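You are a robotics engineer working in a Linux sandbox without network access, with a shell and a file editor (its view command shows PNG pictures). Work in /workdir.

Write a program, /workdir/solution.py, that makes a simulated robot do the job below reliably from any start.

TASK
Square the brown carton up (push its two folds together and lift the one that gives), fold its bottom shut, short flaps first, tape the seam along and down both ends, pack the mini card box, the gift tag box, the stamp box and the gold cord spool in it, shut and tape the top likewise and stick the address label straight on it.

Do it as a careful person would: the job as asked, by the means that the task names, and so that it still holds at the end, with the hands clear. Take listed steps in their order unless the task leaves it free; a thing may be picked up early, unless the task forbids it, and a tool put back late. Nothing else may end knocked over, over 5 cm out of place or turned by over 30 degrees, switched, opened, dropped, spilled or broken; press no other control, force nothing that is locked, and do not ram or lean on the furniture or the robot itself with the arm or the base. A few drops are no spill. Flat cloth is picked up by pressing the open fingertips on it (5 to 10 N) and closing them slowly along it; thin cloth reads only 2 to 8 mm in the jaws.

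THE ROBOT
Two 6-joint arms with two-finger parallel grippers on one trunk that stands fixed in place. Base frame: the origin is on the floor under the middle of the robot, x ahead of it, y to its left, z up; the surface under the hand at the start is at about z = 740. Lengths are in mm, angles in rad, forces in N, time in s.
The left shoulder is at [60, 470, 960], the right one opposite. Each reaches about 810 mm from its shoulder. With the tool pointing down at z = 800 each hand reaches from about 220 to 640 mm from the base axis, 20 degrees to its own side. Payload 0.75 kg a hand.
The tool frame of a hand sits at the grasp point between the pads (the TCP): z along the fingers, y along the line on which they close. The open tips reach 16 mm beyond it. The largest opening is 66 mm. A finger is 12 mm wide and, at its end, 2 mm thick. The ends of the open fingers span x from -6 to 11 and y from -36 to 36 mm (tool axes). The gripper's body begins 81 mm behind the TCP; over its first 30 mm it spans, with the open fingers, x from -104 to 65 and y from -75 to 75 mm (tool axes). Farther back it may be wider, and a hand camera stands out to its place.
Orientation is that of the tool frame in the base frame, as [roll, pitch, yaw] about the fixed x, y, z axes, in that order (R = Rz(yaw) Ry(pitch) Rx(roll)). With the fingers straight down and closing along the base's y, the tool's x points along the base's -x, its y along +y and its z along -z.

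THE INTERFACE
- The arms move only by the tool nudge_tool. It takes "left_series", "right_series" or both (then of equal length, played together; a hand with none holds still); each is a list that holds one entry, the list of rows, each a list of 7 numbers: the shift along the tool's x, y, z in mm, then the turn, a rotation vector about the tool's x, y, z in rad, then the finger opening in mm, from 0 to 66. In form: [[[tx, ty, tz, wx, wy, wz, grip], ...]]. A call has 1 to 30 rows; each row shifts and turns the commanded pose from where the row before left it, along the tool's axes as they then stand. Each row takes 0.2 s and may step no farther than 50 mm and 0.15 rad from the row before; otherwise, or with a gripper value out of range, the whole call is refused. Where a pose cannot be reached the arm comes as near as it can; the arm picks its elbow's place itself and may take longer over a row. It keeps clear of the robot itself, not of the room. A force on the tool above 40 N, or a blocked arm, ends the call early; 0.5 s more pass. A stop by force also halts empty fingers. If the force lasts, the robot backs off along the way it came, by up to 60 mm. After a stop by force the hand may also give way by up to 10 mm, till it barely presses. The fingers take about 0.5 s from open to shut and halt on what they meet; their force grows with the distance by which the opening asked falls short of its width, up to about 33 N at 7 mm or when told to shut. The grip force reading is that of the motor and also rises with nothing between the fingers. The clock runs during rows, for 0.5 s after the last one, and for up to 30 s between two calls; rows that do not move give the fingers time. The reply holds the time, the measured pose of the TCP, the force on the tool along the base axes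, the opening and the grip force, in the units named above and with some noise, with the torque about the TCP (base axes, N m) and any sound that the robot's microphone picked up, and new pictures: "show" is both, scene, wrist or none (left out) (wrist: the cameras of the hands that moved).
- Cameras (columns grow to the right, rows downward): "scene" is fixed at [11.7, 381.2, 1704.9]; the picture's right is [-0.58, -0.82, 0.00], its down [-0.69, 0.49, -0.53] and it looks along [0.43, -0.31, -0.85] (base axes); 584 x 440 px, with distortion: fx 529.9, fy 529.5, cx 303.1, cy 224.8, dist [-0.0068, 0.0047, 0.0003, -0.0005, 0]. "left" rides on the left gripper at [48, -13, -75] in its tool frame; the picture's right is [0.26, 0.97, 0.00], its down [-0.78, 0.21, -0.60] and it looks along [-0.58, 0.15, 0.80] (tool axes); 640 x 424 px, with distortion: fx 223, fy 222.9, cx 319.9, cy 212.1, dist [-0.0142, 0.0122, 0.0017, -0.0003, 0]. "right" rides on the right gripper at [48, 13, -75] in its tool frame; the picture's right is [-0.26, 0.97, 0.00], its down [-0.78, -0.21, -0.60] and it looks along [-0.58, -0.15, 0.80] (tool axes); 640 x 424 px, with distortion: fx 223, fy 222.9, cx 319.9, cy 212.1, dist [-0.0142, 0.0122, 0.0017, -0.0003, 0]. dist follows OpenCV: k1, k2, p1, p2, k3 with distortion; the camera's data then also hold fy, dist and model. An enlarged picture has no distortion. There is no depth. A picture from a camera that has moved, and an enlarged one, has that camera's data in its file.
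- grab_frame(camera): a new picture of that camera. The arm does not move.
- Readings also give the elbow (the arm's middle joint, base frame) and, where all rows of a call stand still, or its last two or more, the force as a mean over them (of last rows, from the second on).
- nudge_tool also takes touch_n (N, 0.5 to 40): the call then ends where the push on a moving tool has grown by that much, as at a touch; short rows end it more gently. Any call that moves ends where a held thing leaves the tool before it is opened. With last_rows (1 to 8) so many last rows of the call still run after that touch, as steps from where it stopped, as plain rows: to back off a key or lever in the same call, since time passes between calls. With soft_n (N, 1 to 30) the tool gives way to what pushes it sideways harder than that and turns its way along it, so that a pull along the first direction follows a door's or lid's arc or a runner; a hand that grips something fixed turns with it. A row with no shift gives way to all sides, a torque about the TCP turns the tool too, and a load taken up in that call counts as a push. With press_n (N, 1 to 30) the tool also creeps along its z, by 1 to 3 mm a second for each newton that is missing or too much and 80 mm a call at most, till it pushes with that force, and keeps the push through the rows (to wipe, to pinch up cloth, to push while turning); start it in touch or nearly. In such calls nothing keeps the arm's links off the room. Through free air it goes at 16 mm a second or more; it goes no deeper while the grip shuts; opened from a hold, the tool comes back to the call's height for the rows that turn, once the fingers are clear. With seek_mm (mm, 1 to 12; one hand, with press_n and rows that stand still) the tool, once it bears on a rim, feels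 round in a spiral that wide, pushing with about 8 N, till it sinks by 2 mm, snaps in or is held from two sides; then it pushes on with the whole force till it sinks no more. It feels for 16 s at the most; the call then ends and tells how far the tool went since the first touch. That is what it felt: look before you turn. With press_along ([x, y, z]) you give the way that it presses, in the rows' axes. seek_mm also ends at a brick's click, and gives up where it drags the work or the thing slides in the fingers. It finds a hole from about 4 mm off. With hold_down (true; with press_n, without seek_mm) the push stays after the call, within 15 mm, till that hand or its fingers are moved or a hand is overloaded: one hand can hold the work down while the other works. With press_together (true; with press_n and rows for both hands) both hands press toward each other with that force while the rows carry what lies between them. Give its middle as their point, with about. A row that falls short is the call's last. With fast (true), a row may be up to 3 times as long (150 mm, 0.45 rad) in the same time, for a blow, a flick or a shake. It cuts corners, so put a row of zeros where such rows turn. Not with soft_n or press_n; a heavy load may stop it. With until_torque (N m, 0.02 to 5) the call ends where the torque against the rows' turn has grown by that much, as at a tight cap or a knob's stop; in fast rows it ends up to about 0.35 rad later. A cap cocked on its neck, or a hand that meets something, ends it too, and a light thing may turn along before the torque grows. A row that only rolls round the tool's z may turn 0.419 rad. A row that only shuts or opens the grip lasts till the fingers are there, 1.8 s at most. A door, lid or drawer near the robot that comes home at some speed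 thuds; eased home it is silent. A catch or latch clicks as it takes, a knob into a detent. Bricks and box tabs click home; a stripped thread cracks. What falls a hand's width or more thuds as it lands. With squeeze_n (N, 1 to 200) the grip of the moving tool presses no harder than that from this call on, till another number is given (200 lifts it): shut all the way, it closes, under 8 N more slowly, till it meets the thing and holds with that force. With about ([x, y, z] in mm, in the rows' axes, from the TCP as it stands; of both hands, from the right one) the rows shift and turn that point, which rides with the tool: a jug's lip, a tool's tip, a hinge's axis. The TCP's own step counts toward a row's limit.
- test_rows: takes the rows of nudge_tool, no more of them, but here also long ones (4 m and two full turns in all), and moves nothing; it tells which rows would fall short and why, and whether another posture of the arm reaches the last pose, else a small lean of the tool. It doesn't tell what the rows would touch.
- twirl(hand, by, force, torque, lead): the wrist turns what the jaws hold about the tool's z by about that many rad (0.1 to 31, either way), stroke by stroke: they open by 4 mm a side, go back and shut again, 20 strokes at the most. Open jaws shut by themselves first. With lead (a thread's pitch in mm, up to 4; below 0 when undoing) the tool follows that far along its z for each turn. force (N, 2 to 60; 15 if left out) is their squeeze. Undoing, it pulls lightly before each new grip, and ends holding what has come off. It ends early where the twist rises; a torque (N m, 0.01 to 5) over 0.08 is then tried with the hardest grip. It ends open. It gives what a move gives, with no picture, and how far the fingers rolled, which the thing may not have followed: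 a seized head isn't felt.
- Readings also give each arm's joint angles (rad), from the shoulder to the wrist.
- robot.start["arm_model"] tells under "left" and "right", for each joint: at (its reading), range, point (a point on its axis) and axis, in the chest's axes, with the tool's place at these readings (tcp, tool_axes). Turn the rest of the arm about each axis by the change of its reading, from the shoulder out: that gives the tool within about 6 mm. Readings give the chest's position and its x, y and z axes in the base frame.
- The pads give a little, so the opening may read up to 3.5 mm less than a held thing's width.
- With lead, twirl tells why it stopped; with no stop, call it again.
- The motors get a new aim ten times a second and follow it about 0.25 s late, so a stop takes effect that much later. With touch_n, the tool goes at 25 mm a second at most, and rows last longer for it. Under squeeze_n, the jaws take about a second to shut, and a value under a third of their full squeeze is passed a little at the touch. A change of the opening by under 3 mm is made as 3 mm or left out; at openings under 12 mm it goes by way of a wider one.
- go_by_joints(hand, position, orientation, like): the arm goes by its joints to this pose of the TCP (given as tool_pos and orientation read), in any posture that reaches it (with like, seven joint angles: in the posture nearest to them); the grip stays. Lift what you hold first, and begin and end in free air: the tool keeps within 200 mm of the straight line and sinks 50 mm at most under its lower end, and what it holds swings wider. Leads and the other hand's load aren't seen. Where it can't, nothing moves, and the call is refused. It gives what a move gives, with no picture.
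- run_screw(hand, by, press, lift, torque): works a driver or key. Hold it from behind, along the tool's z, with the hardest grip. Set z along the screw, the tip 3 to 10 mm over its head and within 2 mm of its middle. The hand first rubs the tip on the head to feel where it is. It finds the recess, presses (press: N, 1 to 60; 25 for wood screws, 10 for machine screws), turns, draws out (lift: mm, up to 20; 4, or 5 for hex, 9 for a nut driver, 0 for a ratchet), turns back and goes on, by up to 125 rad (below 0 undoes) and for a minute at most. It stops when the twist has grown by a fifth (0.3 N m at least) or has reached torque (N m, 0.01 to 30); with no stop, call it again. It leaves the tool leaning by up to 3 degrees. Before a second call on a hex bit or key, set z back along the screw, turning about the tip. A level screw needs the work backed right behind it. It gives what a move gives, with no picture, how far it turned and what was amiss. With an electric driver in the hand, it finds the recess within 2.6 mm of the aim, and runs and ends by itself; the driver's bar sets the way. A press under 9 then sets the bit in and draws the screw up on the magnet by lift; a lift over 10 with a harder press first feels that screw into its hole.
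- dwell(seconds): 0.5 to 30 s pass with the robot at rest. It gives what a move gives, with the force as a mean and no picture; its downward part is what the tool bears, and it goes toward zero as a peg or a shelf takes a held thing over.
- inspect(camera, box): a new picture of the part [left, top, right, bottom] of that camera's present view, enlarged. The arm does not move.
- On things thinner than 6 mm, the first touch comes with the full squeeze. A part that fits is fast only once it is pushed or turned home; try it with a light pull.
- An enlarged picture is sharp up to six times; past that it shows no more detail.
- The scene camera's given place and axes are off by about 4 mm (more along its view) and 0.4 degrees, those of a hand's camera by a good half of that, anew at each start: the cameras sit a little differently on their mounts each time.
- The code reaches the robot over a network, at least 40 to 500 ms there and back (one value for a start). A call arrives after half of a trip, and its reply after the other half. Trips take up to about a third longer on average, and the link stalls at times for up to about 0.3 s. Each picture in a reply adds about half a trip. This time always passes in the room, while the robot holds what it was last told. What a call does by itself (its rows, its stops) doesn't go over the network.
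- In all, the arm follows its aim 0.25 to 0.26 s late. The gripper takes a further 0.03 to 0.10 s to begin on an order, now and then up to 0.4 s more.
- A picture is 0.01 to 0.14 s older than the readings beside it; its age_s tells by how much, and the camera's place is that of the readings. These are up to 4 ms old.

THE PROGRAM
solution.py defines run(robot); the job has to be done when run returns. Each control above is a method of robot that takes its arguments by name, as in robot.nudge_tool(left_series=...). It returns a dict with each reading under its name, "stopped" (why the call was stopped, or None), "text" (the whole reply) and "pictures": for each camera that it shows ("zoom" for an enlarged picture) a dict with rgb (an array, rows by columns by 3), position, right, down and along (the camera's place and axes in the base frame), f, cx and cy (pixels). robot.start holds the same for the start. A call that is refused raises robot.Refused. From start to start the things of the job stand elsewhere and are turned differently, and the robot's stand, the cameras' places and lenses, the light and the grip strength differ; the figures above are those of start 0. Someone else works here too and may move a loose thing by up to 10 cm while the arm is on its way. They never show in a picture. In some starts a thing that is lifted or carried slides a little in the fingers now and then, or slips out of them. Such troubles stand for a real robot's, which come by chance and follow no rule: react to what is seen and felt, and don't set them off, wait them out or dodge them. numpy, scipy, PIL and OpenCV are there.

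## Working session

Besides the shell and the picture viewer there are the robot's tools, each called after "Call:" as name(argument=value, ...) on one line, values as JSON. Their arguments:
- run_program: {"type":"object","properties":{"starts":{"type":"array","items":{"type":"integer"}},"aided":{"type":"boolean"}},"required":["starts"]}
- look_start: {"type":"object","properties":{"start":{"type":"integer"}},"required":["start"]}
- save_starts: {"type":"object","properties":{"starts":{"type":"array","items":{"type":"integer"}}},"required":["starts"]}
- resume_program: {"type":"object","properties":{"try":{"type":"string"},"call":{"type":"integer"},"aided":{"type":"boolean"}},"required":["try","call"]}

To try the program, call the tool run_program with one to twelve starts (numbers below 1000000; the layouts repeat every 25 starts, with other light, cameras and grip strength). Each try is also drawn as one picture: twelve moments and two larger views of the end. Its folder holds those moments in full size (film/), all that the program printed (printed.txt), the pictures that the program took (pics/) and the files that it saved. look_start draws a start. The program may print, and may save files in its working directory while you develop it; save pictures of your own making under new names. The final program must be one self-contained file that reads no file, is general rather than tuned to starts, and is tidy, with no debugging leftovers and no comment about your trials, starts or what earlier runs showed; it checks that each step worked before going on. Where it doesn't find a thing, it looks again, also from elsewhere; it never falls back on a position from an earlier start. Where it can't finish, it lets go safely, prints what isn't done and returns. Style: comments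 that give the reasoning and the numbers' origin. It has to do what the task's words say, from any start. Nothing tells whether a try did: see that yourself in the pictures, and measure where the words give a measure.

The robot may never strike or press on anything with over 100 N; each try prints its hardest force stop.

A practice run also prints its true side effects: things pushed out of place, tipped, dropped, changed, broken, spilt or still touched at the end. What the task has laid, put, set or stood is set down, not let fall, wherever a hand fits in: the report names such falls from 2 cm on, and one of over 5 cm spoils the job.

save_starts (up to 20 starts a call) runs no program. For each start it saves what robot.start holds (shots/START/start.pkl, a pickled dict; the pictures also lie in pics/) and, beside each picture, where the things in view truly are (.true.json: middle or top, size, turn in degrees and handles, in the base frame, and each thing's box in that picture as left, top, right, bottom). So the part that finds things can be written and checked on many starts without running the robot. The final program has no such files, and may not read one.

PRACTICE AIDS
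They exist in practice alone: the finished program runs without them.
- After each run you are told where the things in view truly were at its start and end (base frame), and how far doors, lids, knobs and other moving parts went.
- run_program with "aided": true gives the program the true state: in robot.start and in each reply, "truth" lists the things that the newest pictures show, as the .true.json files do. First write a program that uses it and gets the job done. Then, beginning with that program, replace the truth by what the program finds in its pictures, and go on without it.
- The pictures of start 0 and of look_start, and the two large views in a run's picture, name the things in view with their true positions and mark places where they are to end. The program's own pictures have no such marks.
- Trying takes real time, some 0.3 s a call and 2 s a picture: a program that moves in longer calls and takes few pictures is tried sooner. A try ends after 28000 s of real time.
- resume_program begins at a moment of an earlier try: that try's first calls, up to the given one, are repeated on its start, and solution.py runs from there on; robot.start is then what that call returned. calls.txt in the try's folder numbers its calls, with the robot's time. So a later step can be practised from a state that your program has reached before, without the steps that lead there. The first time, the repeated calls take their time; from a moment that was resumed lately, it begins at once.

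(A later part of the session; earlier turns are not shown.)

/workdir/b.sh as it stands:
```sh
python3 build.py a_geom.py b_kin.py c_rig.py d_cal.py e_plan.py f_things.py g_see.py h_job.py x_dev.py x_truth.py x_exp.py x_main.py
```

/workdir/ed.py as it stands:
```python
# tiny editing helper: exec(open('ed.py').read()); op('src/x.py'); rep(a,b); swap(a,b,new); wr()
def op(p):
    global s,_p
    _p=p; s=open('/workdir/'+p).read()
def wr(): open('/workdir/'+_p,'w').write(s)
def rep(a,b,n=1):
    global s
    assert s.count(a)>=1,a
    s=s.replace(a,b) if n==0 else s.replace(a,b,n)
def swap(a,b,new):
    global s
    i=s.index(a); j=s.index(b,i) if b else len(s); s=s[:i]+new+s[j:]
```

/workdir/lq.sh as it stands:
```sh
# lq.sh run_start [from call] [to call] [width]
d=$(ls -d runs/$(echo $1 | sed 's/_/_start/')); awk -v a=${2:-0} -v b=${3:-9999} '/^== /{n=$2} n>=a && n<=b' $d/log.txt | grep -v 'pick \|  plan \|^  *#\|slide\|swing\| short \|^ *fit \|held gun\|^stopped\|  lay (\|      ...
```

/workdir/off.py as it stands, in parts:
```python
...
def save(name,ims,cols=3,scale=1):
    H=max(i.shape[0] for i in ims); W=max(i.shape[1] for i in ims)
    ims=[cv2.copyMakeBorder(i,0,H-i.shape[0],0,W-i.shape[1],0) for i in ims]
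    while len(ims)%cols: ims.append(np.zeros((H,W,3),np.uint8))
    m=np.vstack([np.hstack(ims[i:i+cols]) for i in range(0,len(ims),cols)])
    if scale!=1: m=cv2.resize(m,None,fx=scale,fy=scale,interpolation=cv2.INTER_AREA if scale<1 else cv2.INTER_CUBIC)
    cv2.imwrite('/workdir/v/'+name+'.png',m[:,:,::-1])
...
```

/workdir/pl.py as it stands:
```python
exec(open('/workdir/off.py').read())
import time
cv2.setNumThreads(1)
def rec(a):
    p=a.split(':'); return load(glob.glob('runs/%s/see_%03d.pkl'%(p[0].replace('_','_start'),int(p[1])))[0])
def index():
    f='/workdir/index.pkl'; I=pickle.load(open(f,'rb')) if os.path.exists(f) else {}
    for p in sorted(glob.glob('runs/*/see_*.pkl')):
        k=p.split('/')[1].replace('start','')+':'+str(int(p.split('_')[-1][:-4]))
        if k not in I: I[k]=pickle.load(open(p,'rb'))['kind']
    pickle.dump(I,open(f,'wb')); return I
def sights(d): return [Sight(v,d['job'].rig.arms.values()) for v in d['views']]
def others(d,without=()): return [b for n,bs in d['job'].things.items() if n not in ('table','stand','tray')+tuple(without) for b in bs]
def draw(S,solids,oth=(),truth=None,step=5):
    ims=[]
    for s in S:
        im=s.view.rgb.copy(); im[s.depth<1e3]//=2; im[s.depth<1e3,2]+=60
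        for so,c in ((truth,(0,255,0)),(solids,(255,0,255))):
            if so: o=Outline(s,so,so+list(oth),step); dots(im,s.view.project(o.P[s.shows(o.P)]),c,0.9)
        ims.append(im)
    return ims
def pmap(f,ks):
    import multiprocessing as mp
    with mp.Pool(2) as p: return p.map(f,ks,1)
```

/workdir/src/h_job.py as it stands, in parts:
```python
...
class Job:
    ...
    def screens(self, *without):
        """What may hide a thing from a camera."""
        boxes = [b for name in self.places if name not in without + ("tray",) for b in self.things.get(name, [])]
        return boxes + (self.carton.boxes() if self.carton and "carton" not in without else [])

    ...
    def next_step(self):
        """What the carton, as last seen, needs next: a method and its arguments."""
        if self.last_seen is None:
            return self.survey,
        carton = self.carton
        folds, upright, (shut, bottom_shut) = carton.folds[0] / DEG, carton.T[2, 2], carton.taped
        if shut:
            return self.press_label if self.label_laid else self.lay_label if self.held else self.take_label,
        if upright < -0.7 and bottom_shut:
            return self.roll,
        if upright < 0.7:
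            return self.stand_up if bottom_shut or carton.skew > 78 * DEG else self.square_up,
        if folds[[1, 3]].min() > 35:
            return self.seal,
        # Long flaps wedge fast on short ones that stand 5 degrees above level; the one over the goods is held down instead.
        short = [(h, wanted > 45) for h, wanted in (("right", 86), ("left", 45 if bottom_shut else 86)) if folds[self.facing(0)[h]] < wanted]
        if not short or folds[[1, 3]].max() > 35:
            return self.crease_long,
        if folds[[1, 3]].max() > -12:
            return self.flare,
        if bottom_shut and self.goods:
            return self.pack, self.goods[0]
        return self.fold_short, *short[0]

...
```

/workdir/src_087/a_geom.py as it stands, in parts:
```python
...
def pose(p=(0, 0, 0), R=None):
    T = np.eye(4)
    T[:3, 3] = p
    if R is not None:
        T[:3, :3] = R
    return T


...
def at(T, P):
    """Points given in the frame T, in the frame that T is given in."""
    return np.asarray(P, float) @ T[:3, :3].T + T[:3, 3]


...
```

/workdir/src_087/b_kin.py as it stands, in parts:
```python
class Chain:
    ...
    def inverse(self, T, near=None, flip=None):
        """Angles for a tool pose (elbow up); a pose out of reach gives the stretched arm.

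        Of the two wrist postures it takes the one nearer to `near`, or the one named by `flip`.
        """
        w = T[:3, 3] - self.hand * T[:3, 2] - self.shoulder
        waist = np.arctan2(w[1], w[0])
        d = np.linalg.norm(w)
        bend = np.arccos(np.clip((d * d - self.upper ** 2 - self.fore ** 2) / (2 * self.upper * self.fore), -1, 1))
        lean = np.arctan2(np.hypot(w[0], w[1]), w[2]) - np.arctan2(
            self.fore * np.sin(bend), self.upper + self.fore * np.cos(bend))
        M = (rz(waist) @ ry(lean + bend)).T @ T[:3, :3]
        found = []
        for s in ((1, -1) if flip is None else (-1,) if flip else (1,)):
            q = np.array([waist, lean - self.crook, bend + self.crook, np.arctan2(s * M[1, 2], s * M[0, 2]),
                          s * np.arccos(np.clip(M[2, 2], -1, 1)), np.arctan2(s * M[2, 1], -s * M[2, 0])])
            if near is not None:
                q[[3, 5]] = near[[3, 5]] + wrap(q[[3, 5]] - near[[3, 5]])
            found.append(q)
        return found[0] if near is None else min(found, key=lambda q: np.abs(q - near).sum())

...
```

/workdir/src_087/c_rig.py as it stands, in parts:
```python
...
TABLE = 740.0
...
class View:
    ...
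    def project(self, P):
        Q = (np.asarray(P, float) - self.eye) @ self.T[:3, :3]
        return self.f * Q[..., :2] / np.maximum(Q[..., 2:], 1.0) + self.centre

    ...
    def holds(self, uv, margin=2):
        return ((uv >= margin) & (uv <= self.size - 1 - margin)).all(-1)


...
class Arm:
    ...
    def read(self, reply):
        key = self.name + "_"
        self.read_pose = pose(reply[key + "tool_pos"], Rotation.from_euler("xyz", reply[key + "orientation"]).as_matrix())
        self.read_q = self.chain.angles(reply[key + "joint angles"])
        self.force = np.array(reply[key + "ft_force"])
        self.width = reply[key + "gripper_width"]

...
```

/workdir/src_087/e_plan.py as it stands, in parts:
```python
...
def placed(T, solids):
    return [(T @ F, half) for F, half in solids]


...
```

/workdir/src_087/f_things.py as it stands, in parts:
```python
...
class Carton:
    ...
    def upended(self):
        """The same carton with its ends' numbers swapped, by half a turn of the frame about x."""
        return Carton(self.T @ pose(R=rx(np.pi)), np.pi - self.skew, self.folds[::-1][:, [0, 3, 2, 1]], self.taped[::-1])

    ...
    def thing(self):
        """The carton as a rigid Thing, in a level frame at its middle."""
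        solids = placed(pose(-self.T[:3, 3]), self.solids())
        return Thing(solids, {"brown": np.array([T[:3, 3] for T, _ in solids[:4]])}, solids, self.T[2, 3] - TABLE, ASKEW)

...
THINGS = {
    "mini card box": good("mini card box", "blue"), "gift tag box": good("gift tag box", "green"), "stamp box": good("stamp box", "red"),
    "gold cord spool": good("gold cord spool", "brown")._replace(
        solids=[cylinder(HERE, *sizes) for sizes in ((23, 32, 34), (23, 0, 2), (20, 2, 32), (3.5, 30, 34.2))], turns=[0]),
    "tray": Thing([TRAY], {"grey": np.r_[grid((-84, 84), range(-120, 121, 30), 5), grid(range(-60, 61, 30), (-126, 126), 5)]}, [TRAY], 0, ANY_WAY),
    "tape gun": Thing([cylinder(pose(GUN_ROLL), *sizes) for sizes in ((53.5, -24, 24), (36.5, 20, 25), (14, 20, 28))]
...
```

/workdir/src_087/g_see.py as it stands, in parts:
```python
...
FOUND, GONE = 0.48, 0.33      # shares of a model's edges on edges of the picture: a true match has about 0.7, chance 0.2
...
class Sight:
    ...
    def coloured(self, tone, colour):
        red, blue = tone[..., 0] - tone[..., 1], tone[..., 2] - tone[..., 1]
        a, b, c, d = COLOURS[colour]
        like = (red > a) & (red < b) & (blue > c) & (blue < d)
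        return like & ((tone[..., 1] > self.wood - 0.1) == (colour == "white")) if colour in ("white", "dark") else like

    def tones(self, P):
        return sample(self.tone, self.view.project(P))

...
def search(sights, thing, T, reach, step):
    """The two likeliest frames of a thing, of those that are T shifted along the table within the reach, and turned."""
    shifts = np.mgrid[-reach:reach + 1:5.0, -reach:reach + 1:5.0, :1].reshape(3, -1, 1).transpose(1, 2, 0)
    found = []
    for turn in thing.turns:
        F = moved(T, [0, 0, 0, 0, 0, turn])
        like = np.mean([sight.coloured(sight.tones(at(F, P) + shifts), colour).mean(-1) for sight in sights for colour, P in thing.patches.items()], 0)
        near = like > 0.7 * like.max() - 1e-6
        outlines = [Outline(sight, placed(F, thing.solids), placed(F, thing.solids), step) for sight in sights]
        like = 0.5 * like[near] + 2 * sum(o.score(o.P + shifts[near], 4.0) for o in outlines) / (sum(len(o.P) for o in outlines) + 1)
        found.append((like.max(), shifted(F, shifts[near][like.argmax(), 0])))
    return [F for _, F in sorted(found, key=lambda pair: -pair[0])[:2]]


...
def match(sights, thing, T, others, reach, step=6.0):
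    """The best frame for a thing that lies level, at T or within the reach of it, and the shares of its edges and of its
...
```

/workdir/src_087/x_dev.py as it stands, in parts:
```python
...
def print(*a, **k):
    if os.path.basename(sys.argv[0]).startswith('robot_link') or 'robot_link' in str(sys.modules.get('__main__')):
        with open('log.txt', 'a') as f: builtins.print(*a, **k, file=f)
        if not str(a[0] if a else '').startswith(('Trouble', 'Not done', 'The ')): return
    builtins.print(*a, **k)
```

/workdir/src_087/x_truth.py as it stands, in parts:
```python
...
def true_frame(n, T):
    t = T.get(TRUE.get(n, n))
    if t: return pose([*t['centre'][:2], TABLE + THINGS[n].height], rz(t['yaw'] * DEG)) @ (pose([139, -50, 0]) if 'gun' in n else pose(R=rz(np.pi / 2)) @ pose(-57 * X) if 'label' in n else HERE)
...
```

Call:
run_program(starts=[108,110], aided=true)

```text
start 108: the program ran to its end; ended at 645 s after 345 calls; force stops 0; side effects: none; picture: runs/088_start108/film.png
truly, at the start (base frame, mm): brown carton middle [434.0, 131.0, 742.0], turned -108.0 degrees; mini card box middle [516.0, 368.0, 761.0], turned -96.0 degrees; brown carton inside top [392.0, 145.0, 823.0], turned -108.0 degrees; gift tag box middle [426.0, 376.0, 758.0], turned -101.0 degrees; stamp box middle [346.0, 437.0, 759.0], turned -94.0 degrees; gold cord spool middle [333.0, 343.0, 761.0], turned 82.0 degrees; address label middle [335.0, -395.0, 815.0], turned -92.0 degrees; brown carton back wall middle [385.0, -21.0, 751.0], turned to 178.0 degrees (shut 90.0, open 0.0); brown carton back bottom flap middle [299.0, 7.0, 751.0], turned to 0.0 degrees (shut 90.0, open 0.0); brown carton back top flap middle [472.0, -49.0, 751.0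], turned to 0.0 degrees (shut 90.0, open 0.0); brown carton front bottom flap middle [347.0, 159.0, 742.0], turned to 0.0 degrees (shut 90.0, open 0.0); red tape gun middle [424.0, -230.0, 769.0], turned -8.0 degrees; goods tray middle [427.0, 381.0, 745.0], turned -98.0 degrees; brown carton left wall middle [443.0, 160.0, 748.0], turned to 2.0 degrees (shut 90.0, open 0.0); brown carton left bottom flap middle [360.0, 186.0, 748.0], turned to 0.0 degrees (shut 90.0, open 0.0); brown carton front top flap middle [521.0, 103.0, 742.0], turned to 0.0 degrees (shut 90.0, open 0.0)
truly, at the end (base frame, mm): brown carton middle [434.0, 131.0, 742.0], turned -108.0 degrees; mini card box middle [516.0, 368.0, 761.0], turned -96.0 degrees; brown carton inside top [392.0, 145.0, 823.0], turned -108.0 degrees; gift tag box middle [426.0, 376.0, 758.0], turned -101.0 degrees; stamp box middle [346.0, 437.0, 759.0], turned -94.0 degrees; gold cord spool middle [333.0, 343.0, 761.0], turned 82.0 degrees; address label middle [335.0, -395.0, 815.0], turned -92.0 degrees; label feeder middle [361.0, -396.0, 777.0], turned -92.0 degrees; brown carton left bottom flap middle [360.0, 186.0, 748.0], turned to 0.0 degrees (shut 90.0, open 0.0); brown carton front bottom flap middle [347.0, 159.0, 742.0], turned to 0.0 degrees (shut 90.0, open 0.0); goods tray middle [427.0, 381.0, 745.0], turned -98.0 degrees; red tape gun middle [424.0, -230.0, 769.0], turned -8.0 degrees; brown carton left wall middle [443.0, 160.0, 748.0], turned to 2.0 degrees (shut 90.0, open 0.0)
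truly, parts that move: brown carton back wall turns from 90 (shut) to 0 (open) degrees: 178 at the start, 178 to 178 on the way, 178 at the end; brown carton back bottom flap turns from 90 (shut) to 0 (open) degrees: 0 at the start, 0 to 0 on the way, 0 at the end; brown carton back top flap turns from 90 (shut) to 0 (open) degrees: 0 at the start, 0 to 0 on the way, 0 at the end; brown carton front bottom flap turns from 90 (shut) to 0 (open) degrees: 0 at the start, 0 to 0 on the way, 0 at the end; brown carton left wall turns from 90 (shut) to 0 (open) degrees: 2 at the start, 2 to 2 on the way, 2 at the end; brown carton left bottom flap turns from 90 (shut) to 0 (open) degrees: 0 at the start, 0 to 0 on the way, 0 at the end; brown carton front top flap turns from 90 (shut) to 0 (open) degrees: 0 at the start, 0 to 0 on the way, 0 at the end; brown carton left top flap turns from 90 (shut) to 0 (open) degrees: 0 at the start, 0 to 0 on the way, 0 at the end
Trouble: the cameras do not find the gold cord spool.
Trouble: the cameras do not find the gold cord spool.
Trouble: the cameras do not find the gold cord spool.
Trouble: the cameras do not find the gold cord spool.
Trouble: the cameras do not find the gold cord spool.
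Not done: square the carton up, fold and tape the bottom, pack the mini card box, pack the gift tag box, pack the stamp box, pack the gold cord spool, shut and tape the top, stick the label on.

start 110: the program ran to its end; ended at 1244 s after 673 calls; force stops 0; side effects: none; picture: runs/088_start110/film.png
truly, at the start (base frame, mm): brown carton middle [498.0, 40.0, 742.0], turned -90.0 degrees; mini card box middle [588.0, 295.0, 761.0], turned -88.0 degrees; brown carton inside top [453.0, 40.0, 823.0], turned -90.0 degrees; gift tag box middle [498.0, 290.0, 758.0], turned -93.0 degrees; stamp box middle [410.0, 338.0, 759.0], turned -86.0 degrees; gold cord spool middle [410.0, 243.0, 761.0], turned 90.0 degrees; address label middle [447.0, -495.0, 815.0], turned -90.0 degrees; goods tray middle [498.0, 295.0, 745.0], turned -90.0 degrees; brown carton left bottom flap middle [411.0, 70.0, 748.0], turned to 0.0 degrees (shut 90.0, open 0.0); brown carton back bottom flap middle [407.0, -120.0, 751.0], turned to 0.0 degrees (shut 90.0, open 0.0); brown carton front bottom flap middle [407.0, 40.0, 742.0], turned to 0.0 degrees (shut 90.0, open 0.0); brown carton right bottom flap middle [411.0, -150.0, 745.0], turned to -0.0 degrees (shut 90.0, open 0.0); brown carton left wall middle [498.0, 70.0, 748.0], turned to 2.0 degrees (shut 90.0, open 0.0); brown carton back wall middle [498.0, -120.0, 751.0], turned to 178.0 degrees (shut 90.0, open 0.0); brown carton right wall middle [498.0, -150.0, 745.0], turned to 2.0 degrees (shut 90.0, open 0.0); brown carton left top flap middle [585.0, 70.0, 748.0], turned to 0.0 degrees (shut 90.0, open 0.0)
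truly, at the end (base frame, mm): brown carton middle [458.0, 64.0, 792.0], turned -35.0 degrees; address label middle [390.0, -33.0, 845.0], turned 56.0 degrees; brown carton left top flap middle [357.0, 37.0, 839.0], turned to 90.0 degrees (shut 90.0, open 0.0); brown carton back top flap middle [393.0, -40.0, 843.0], turned to 90.2 degrees (shut 90.0, open 0.0); brown carton front top flap middle [435.0, 31.0, 843.0], turned to 90.2 degrees (shut 90.0, open 0.0); brown carton back wall middle [370.0, -74.0, 792.0], turned to 92.4 degrees (shut 90.0, open 0.0); brown carton right top flap middle [472.0, -47.0, 837.0], turned to 92.8 degrees (shut 90.0, open 0.0); brown carton left wall middle [322.0, 59.0, 792.0], turned to 87.6 degrees (shut 90.0, open 0.0); brown carton right wall middle [506.0, -69.0, 792.0], turned to 87.6 degrees (shut 90.0, open 0.0); goods tray middle [498.0, 295.0, 745.0], turned -90.0 degrees; red tape gun middle [528.0, -350.0, 769.0], turned 0.0 degrees; label feeder middle [473.0, -495.0, 777.0], turned -90.0 degrees
truly, parts that move: brown carton left bottom flap turns from 90 (shut) to 0 (open) degrees: 0 at the start, 0 to 151.8 on the way, 89.7 at the end; brown carton back bottom flap turns from 90 (shut) to 0 (open) degrees: 0 at the start, -39.3 to 90.4 on the way, 90 at the end; brown carton front bottom flap turns from 90 (shut) to 0 (open) degrees: 0 at the start, -47.2 to 90.3 on the way, 90 at the end; brown carton right bottom flap turns from 90 (shut) to 0 (open) degrees: -0 at the start, -0 to 154.8 on the way, 89.7 at the end; brown carton left wall turns from 90 (shut) to 0 (open) degrees: 2 at the start, 2 to 135 on the way, 87.6 at the end; brown carton back wall turns from 90 (shut) to 0 (open) degrees: 178 at the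 start, 45 to 178 on the way, 92.4 at the end; brown carton right wall turns from 90 (shut) to 0 (open) degrees: 2 at the start, 2 to 135 on the way, 87.6 at the end; brown carton left top flap turns from 90 (shut) to 0 (open) degrees: 0 at the start, 0 to 109.7 on the way, 90 at the end
The carton is packed, taped and labelled; the label is 1 degrees off the seam.
```

```bash
cd /workdir; sh lq.sh 088_108; echo; sh lq.sh 088_110
```

```text
== 0 survey ; adjusted 11.75 54.81 [ 1.6 -0.2]
 cal [138 127 150 139 132 150 124 150 127 140 131 131 130 118] 0.06
 adjusted 10.95 78.67 [-2.4 -0.1]
located [48] tray [431 377] 81 e[4 -4 -2]
located [52] tape [551 -303] -9 e[-3 -4 1] label [272 -395] -3 e[-6 -2 0]
Trouble: the cameras do not find the gold cord spool.
== 69 survey ; adjusted 10.94 49.03 [ 0.9 -0.2]
 cal [134 115 144 136 125 145 133 144 126 132 135 137 129 116] 0.06
 adjusted 10.66 64.50 [-3. -0.2]
located [117] tray [431 377] 81 e[4 -4 -3]
located [121] tape [550 -303] -9 e[-4 -4 0] label [271 -394] -3 e[-7 -1 -1]
Trouble: the cameras do not find the gold cord spool.
== 138 survey ; adjusted 10.50 44.92 [ 1.3 -0.2]
 cal [133 116 143 136 125 144 133 144 124 130 133 137 130 113] 0.06
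 adjusted 10.52 58.67 [-3.2 -0.2]
located [186] tray [430 376] 81 e[3 -5 -3]
located [190] tape [551 -303] -9 e[-4 -4 0] label [271 -395] -3 e[-7 -2 -1]
Trouble: the cameras do not find the gold cord spool.
== 207 survey ; adjusted 9.15 41.67 [ 1. -0.2]
 cal [133 114 143 136 123 143 129 143 122 128 132 135 129 110] 0.06
 adjusted 9.73 49.99 [-2.3 -0.2]
located [255] tray [432 377] 81 e[5 -4 -3]
located [259] tape [552 -303] -9 e[-3 -5 0] label [272 -395] -3 e[-6 -2 0]
Trouble: the cameras do not find the gold cord spool.
== 276 survey ; adjusted 8.80 41.43 [ 0.7 -0.2]
 cal [122 109 136 126 114 136 125 136 118 124 124 127 121 109] 0.06
 adjusted 8.46 56.08 [-3.1 -0.1]
located [324] tray [431 376] 81 e[4 -5 -3]
located [328] tape [552 -303] -9 e[-3 -4 1] label [272 -395] -3 e[-6 -2 0]
Trouble: the cameras do not find the gold cord spool.
== 345 survey ;Not done: square the carton up, fold and tape the bottom, pack the mini card box, pack the gift tag box, pack the stamp box, pack 

== 0 survey ; adjusted 18.76 32.16 [ 3.3 -1.3]
 cal [140 127 143 143 123 140 138 143 138 122 140 128 141 137] 0.06
 adjusted 18.73 44.01 [ 1.3 -1.3]
located [48] tray [506 287] 90
located [52] tape [661 -405] -1 label [388 -503] -1 e[-2 -8 -1]
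located [56] mini [594 287] 91 e[6 -8 -2] gift [504 283] 86 e[6 -7 -2] stamp [416 331] 93 e[6 -7 -1] gold [415 236] 90 e[5 -7 -1]
[61] K[500 -48 746] hd -90  skew 2 F0[0,0,0,0] err 10
== 61 square_up ; room [500. 31.] -90.46 0.22 -> [500. 31.] -90.46 0.22 1.81
 square 1.58 z[ 0.71 -0.01 -0.71] y[ 0.71 -0.01 0.71] (-105,0,-10,1)
 floor [-1.04 0.94] [-3.14 -3.72]
 down [ 24.38 -123.83 3.64]
 under [ 262.68 -102.88 0.5 ] [-9.3 -7.3 5.1]
[82] K[503 29 824] hd -91  skew 88 F0[2,0,0,0] err 11 TRUE K[500 38 824] hd -91 up[0 57 0] skew 88 F0[2,0,0,?] 
== 82 stand_up ;[97] K[445 31 871] hd -90  skew 87 F0[1,-1,0,0] err 10
== 97 flare ;[111] K[397 -4 872] hd -90  skew 85 F0[1,-1,0,1] err 11
[128] K[411 -5 872] hd -92  skew 88 F0[1,-21,0,-24] err 11
== 128 fold_short right True;[149] K[407 -10 872] hd -93  skew 88 F0[102,-20,1,-24] err 11 TRUE K[404 -2 871] hd -92 up[0 0 57] skew 88 F0[102,-20,0,-24] 
== 149 fold_short left True;[170] K[407 -1 872] hd -92  skew 91 F0[92,-20,90,-24] err 11
== 170 crease_long ;[184] K[420 -15 872] hd -35  skew 88 F0[92,-20,91,-25] err 11 TRUE K[416 -7 871] hd -34 up[0 0 57] skew 88 F0[92,-20,90,-25] 
[206] K[416 -18 872] hd -35  skew 88 F0[90,52,90,54] err 10
== 206 seal ;located [210] tape [661 -405] -1 e[-1 -11 0]
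 shut [-41.25 -0.1 2.01] 0.84
[221] K[416 -19 870] hd -35  skew 87 F0[90,90,90,90] err 10
 unmoved tape gun 0.85 [ 1. 2. -1.] 0.17
 roller [238] [149 12 31] w22 err [8 -6 -4 10 -5 -4]
 roller [242] [144 2 -11] w22 err [8 -6 -5 10 -5 -4]
 245 rip; 247 rip; roller [251] [109 6 17] w22 err [9 -5 -4 10 -4 -3]
 257 rip; 258 rip, rip; roller [263] [16 -1 22] w22 err [9 -4 -3 11 -3 -2]
 268 rip, rip; 269 rip, rip; roller [273] [-141 -6 -3] w22 err [11 -3 4 11 -2 5]
 277 rip; 280 rip; 283 snap;[297] K[417 -22 870] hd -34  skew 88 F0[90,90,90,90] err 10
 tape TTTTTTTTTTTTTTTTTT---
== 297 roll ;[310] K[502 -12 823] hd -89  skew 92 F0[0,2,0,2] err 11
== 310 stand_up ;[324] K[435 -10 793] hd -90  skew 92 F0[0,0,0,2] err 11
== 324 flare ;[338] K[394 51 793] hd -90  skew 92 F0[0,0,0,2] err 10
[354] K[402 48 793] hd -92  skew 92 F0[0,-21,0,-23] err 11 TRUE K[399 57 792] hd -91 up[0 0 57] skew 92 F0[0,-20,0,-23] 
== 354 pack mini card box;located [358] mini [594 286] 91 e[6 -9 -1]
 pack mini card box 1.01 (0,-14,0,14)
 unmoved mini card box 0.88 [ 0. -0. -1.] 0.14
== 381 pack gift tag box;located [385] gift [505 281] 86 e[7 -9 -1]
 pack gift tag box 2.14 (180,-14,0,14)
 unmoved gift tag box 0.89 [-1. -0. -1.] 0.02
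== 408 pack stamp box;located [412] stamp [417 330] 93 e[7 -8 -1]
 pack stamp box 0.80 (0,0,8,14)
 unmoved stamp box 0.85 [ 0. 1. -0.] 0.26
== 430 pack gold cord spool;located [434] gold [416 236] 90 e[6 -7 0]
 pack gold cord spool 1.48 (150,0,8,14)
 unmoved gold cord spool 0.90 [ 1. -0. -0.] 0.03
== 457 fold_short right True;[478] K[402 48 793] hd -92  skew 92 F0[93,-21,0,-24] err 11
== 478 fold_short left False;[496] K[401 48 793] hd -93  skew 92 F0[93,-20,53,-24] err 11
== 496 crease_long ;[510] K[417 -13 792] hd -35  skew 92 F0[93,-20,53,-23] err 11
[529] K[417 -13 793] hd -35  skew 93 F0[93,52,88,54] err 10
== 529 seal ;located [533] tape [663 -409] -2 e[0 -9 0]
 shut [-43.38 -0.56 1.9 ] 0.84
[546] K[417 -12 792] hd -35  skew 93 F0[90,90,90,90] err 10
 unmoved tape gun 0.86 [ 0. 0. -2.] 0.16
 roller [563] [150 13 33] w22 err [8 -5 -4 10 -5 -4]
 roller [567] [144 2 -12] w22 err [8 -6 -5 10 -5 -4]
 572 rip; 574 rip; roller [578] [109 7 16] w22 err [8 -4 -4 10 -4 -4]
 582 rip; 583 rip, rip; roller [588] [17 0 21] w22 err [8 -5 -3 10 -3 -3]
 595 rip, rip; 596 rip, rip; roller [600] [-142 -2 -1] w22 err [11 -3 4 10 -2 5]
 605 rip; 607 rip; 610 snap;[624] K[417 -11 791] hd -35  skew 93 F0[90,90,90,90] err 9
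 tape TTTTTTTTTTTTTTTTTT---
== 624 take_label ;located [628] label [389 -502] 0 e[-1 -7 -2]
 label 2.39 (22,30,-45,1)
 unmoved label feeder 0.78 [ 4. 2. -1.] 0.43
== 639 lay_label ; held label 0.95 [-4.1 -3.4 -0.9 0.5 -1.8 0.4 -0. ]
== 656 press_label ;[661] K[417 -12 791] hd -35  skew 92 F0[90,90,90,90] err 10
 label at [ -3.02 -36.34 0.39] 0.67
[673] K[417 -12 790] hd -35  skew 92 F0[90,90,90,90] err 10
 label at [ -2.66 -36.82 -0.19] 0.68
The carton is packed, taped and labelled; the label is 1 degrees off the seam.
```

```bash
cd /workdir && cat > q7.py <<'EOF'
exec(open('/workdir/pl.py').read())
ims=[]
for a in ('088_108:56','088_108:60','088_108:64','088_110:56'):
    try: d=rec(a)
    except IndexError: continue
    j=d['job']; S=sights(d); n='gold cord spool'; th=THINGS[n]; G=true_frame(n,d['truth'])
    F,sh,co=match(S,th,G,[],10); print(a,np.round(F[:3,3]-G[:3,3]),sh,co)
    for s in S:
        t=s.tones(at(F,th.patches['brown'])); print('  ',s.view.name,np.round(np.median(t[:,0]-t[:,1]),2),np.round(np.median(t[:,2]-t[:,1]),2),np.exp(np.median(t,0)))
    if len(ims)<4: ims+=draw(S,placed(F,th.solids))
save('a',ims,2,0.8)
EOF
python3 q7.py
```

```text
088_108:56 [-0. -3. -0.] 0.8568470259784493 1.0
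   left 0.17 -0.32 [147.45 123.67  90.23]
   scene 0.0 0.03 [79.05 78.87 81.14]
088_108:60 [ 1. -2. -0.] 0.7735082344895826 1.0
   left 0.17 -0.31 [139.91 117.35  86.27]
   scene 0.0 0.04 [100.04 100.   103.19]
088_108:64 [ 1. -3. -0.] 0.7755693480189857 1.0
   left 0.17 -0.31 [161.53 136.1   98.84]
   scene 0.0 0.03 [78.47 78.   80.4 ]
088_110:56 [ 4. -6. -0.] 0.8631977748670259 1.0
   left 0.15 -0.35 [154.03 131.94  91.86]
   scene 0.06 -0.06 [55.24 53.46 49.58]
```

View /workdir/v/a.png

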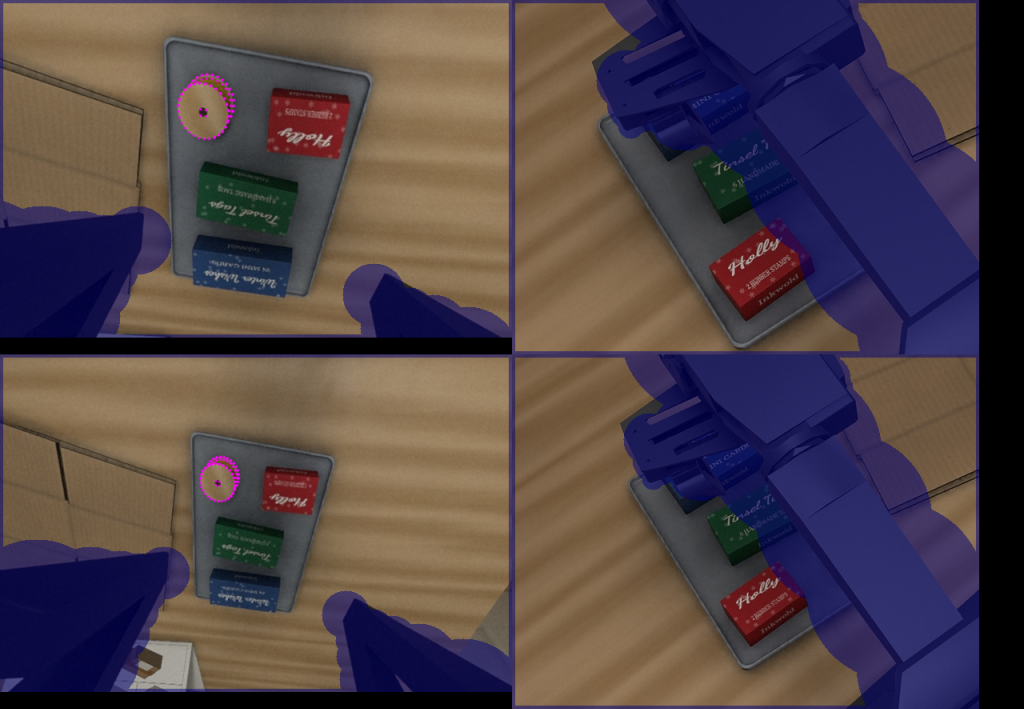

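```bash
cd /workdir && cat > e1.py <<'EOF'
exec(open('/workdir/ed.py').read())
op('src/g_see.py')
rep('''np.mean([sight.coloured(sight.tones(at(F, P) + shifts), colour).mean(-1) for sight in sights for colour, P in thing.patches.items()], 0)''',
'''np.max([[sight.coloured(sight.tones(at(F, P) + shifts), colour).mean(-1) for colour, P in thing.patches.items()] for sight in sights], 0).mean(0)''')
wr()
EOF
python3 e1.py; sh b.sh; cat > q9.py <<'EOF'
# benchmark of locate on all live records
exec(open('/workdir/pl.py').read())
I=index(); ks=[k for k,v in I.items() if v=='locate' and int(k[:3])>=int(sys.argv[1]) and not (k.startswith('088_108') and int(k.split(':')[1])>70)]
def f(k):
    d=rec(k); j=d['job']; S=sights(d); out=[]
    hand=S[0].view.name
    for n in j.places:
        if (n in ('tape gun','label feeder'))!=(hand=='right'): continue
        G=true_frame(n,d['truth']); th=THINGS[n]
        if G is None or not S[0].view.holds(S[0].view.project(at(G,list(th.patches.values())[0]))).mean()>0.8: continue
        t=time.time(); F,sh,co=match(S,th,pose([G[0,3]+70,G[1,3]-60,TABLE+th.height]),j.screens(n),150)
        e=np.linalg.norm(F[:2,3]-G[:2,3]); ok=sh>max(FOUND,1.1-co)
        out.append((k,n,round(e),round(sh,2),round(co,2),ok))
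    return out
R=sum(pmap(f,ks),[])
for n in THINGS:
    r=[x for x in R if x[1]==n]
    if r: print(n,len(r),'share',np.percentile([x[3] for x in r],[0,10,50]),'col',np.percentile([x[4] for x in r],[0,10,50]))
for x in R:
    if x[2]>14 or not x[5]: print(x)
EOF
time python3 q9.py 82
```

```text
mini card box 14 share [0.72 0.88 0.94] col [0.83 0.83 0.85]
gift tag box 14 share [0.67 0.86 0.92] col [0.83 0.83 0.88]
stamp box 14 share [0.64 0.84 0.92] col [0.79 0.83 0.85]
gold cord spool 14 share [0.56 0.76 0.88] col [1. 1. 1.]
tray 13 share [0.78 0.81 0.84] col [0.81 0.89 0.96]
tape gun 25 share [0.46 0.69 0.85] col [0.95 0.99 1.  ]
label feeder 25 share [0.19 0.36 0.71] col [0.23 0.41 1.  ]
('082_28:56', 'tray', 16, np.float64(0.78), np.float64(1.0), np.True_)
('082_28:56', 'mini card box', 39, np.float64(0.72), np.float64(0.92), np.True_)
('082_28:56', 'gift tag box', 16, np.float64(0.67), np.float64(0.92), np.True_)
('082_28:56', 'stamp box', 29, np.float64(0.64), np.float64(0.88), np.True_)
('082_58:60', 'tape gun', 54, np.float64(0.53), np.float64(1.0), np.True_)
('082_58:60', 'label feeder', 12, np.float64(0.43), np.float64(0.96), np.False_)
('082_58:68', 'tape gun', 55, np.float64(0.46), np.float64(0.98), np.False_)
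('082_58:72', 'label feeder', 11, np.float64(0.44), np.float64(1.0), np.False_)
('085_45:751', 'label feeder', 222, np.float64(0.24), np.float64(0.5), np.False_)
('085_45:755', 'label feeder', 98, np.float64(0.34), np.float64(0.42), np.False_)
('085_45:759', 'label feeder', 113, np.float64(0.43), np.float64(0.4), np.False_)
('085_45:776', 'label feeder', 243, np.float64(0.38), np.float64(0.5), np.False_)
('085_45:780', 'label feeder', 89, np.float64(0.19), np.float64(0.37), np.False_)
('085_45:784', 'label feeder', 154, np.float64(0.4), np.float64(0.23), np.False_)
real	0m51.197s
user	1m36.126s
sys	0m2.538s
```

```bash
cd /workdir && grep -l "left the tool" runs/*/log.txt runs/*/printed.txt; for f in $(grep -l "left the tool" runs/0[67]*/log.txt runs/0[3-7]*/printed.txt); do echo $f; grep -B3 -A4 "call.*left the tool" $f | cut -c1-200; done | head -60
```

```text
runs/072_start31/log.txt
runs/085_start45/log.txt
runs/072_start31/log.txt
    left ([362.0, 80.0, 761.0], 'in carton', array([-33., -43., -31.]), -92.0, 0, [747.0, 775.0]) d [-4. -0. -2.] w 65.9
   pick look left 0.13 (160,62,0)
   pack stamp box 1.18 (180,-14,0,14)
   [call 383] stopped in row 4 (left hand): the held thing left the tool; the commanded pose is now the measured one
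stopped: stopped in row 4 (left hand): the held thing left the tool; the commanded pose is now the measured one
    left ([421.0, 502.0, 759.0], 'in carton', array([-457.,    3.,  -33.]), -87.0, 0, [744.0, 774.0]) d [-1. -1. -1.] w 61.9
   pick look left 0.12 (160,62,0)
   pack gold cord spool 1.96 (60,0,8,10)
```

```bash
cd /workdir && cat > e1.py <<'EOF'
exec(open('/workdir/ed.py').read())
op('src/h_job.py')
rep('''            return self.survey,
        carton = self.carton
''','''            return self.survey,
        if self.carton.T[2, 2] < -0.7 and not any(self.carton.taped):
            self.carton = self.carton.upended()     # both ends of the open tube are alike
        carton = self.carton
''')
wr()
EOF
python3 e1.py; sh b.sh; cat > ls.sh <<'EOF'
# ls.sh RUN : short summary of each try of a run
for d in runs/$1_start*; do echo "#### $d"; python3 - $d/log.txt <<'PY'
import sys,re
L=open(sys.argv[1]).read().split('\n'); o=[]; errs=[]; 
for l in L:
    l=re.sub(r' +',' ',l); l=re.sub(r'F1\[[^]]*\]|up\[0 0 57\] ','',l)
    if l.startswith('=='): o.append(' '+l[3:].strip().replace('fold_short ','').replace(' True','').replace(' False','').replace('pack ','')[:15]+';')
    elif l.startswith(('Trouble','The ','Not done',' seek','Traceback')) or 'stopped in' in l and 'call' in l or 'out of reach' in l and 'call' in l or 'refused' in l: o.append('\n  !'+l[:150]+'\n')
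    elif l.startswith('carton'):
        m=re.search(r'err (\d+)',l)
        if m: errs.append(int(m[1]))
        if m and int(m[1])>17: o.append('\n  ?'+l[:170]+'\n')
    elif l.startswith((' label at',' floor',' room')) or re.match(r' tape [-T.]{21}',l): o.append(l[:70])
    elif 'heard' in l and re.search('thud|click|crack|snap, rip|rip, snap',l): o.append(l.replace('[call ','[').replace(' heard:',''))
    elif re.match(r' (pick|plan|pack|label|square|short|slide) ',l):
        m=re.search(r' (\d+\.\d\d) ',l)
        if m and 5<float(m[1])<12 and not l.startswith((' plan [1]',' plan [3]',' short')): o.append(' $'+l[:m.end()])
print(''.join(o).replace('\n\n','\n')); print('carton err median',sorted(errs)[len(errs)//2] if errs else None)
PY
done
EOF
sh ls.sh 088 | tail -3
```

```text
  !The carton is packed, taped and labelled; the label is 1 degrees off the seam.

carton err median 11
```

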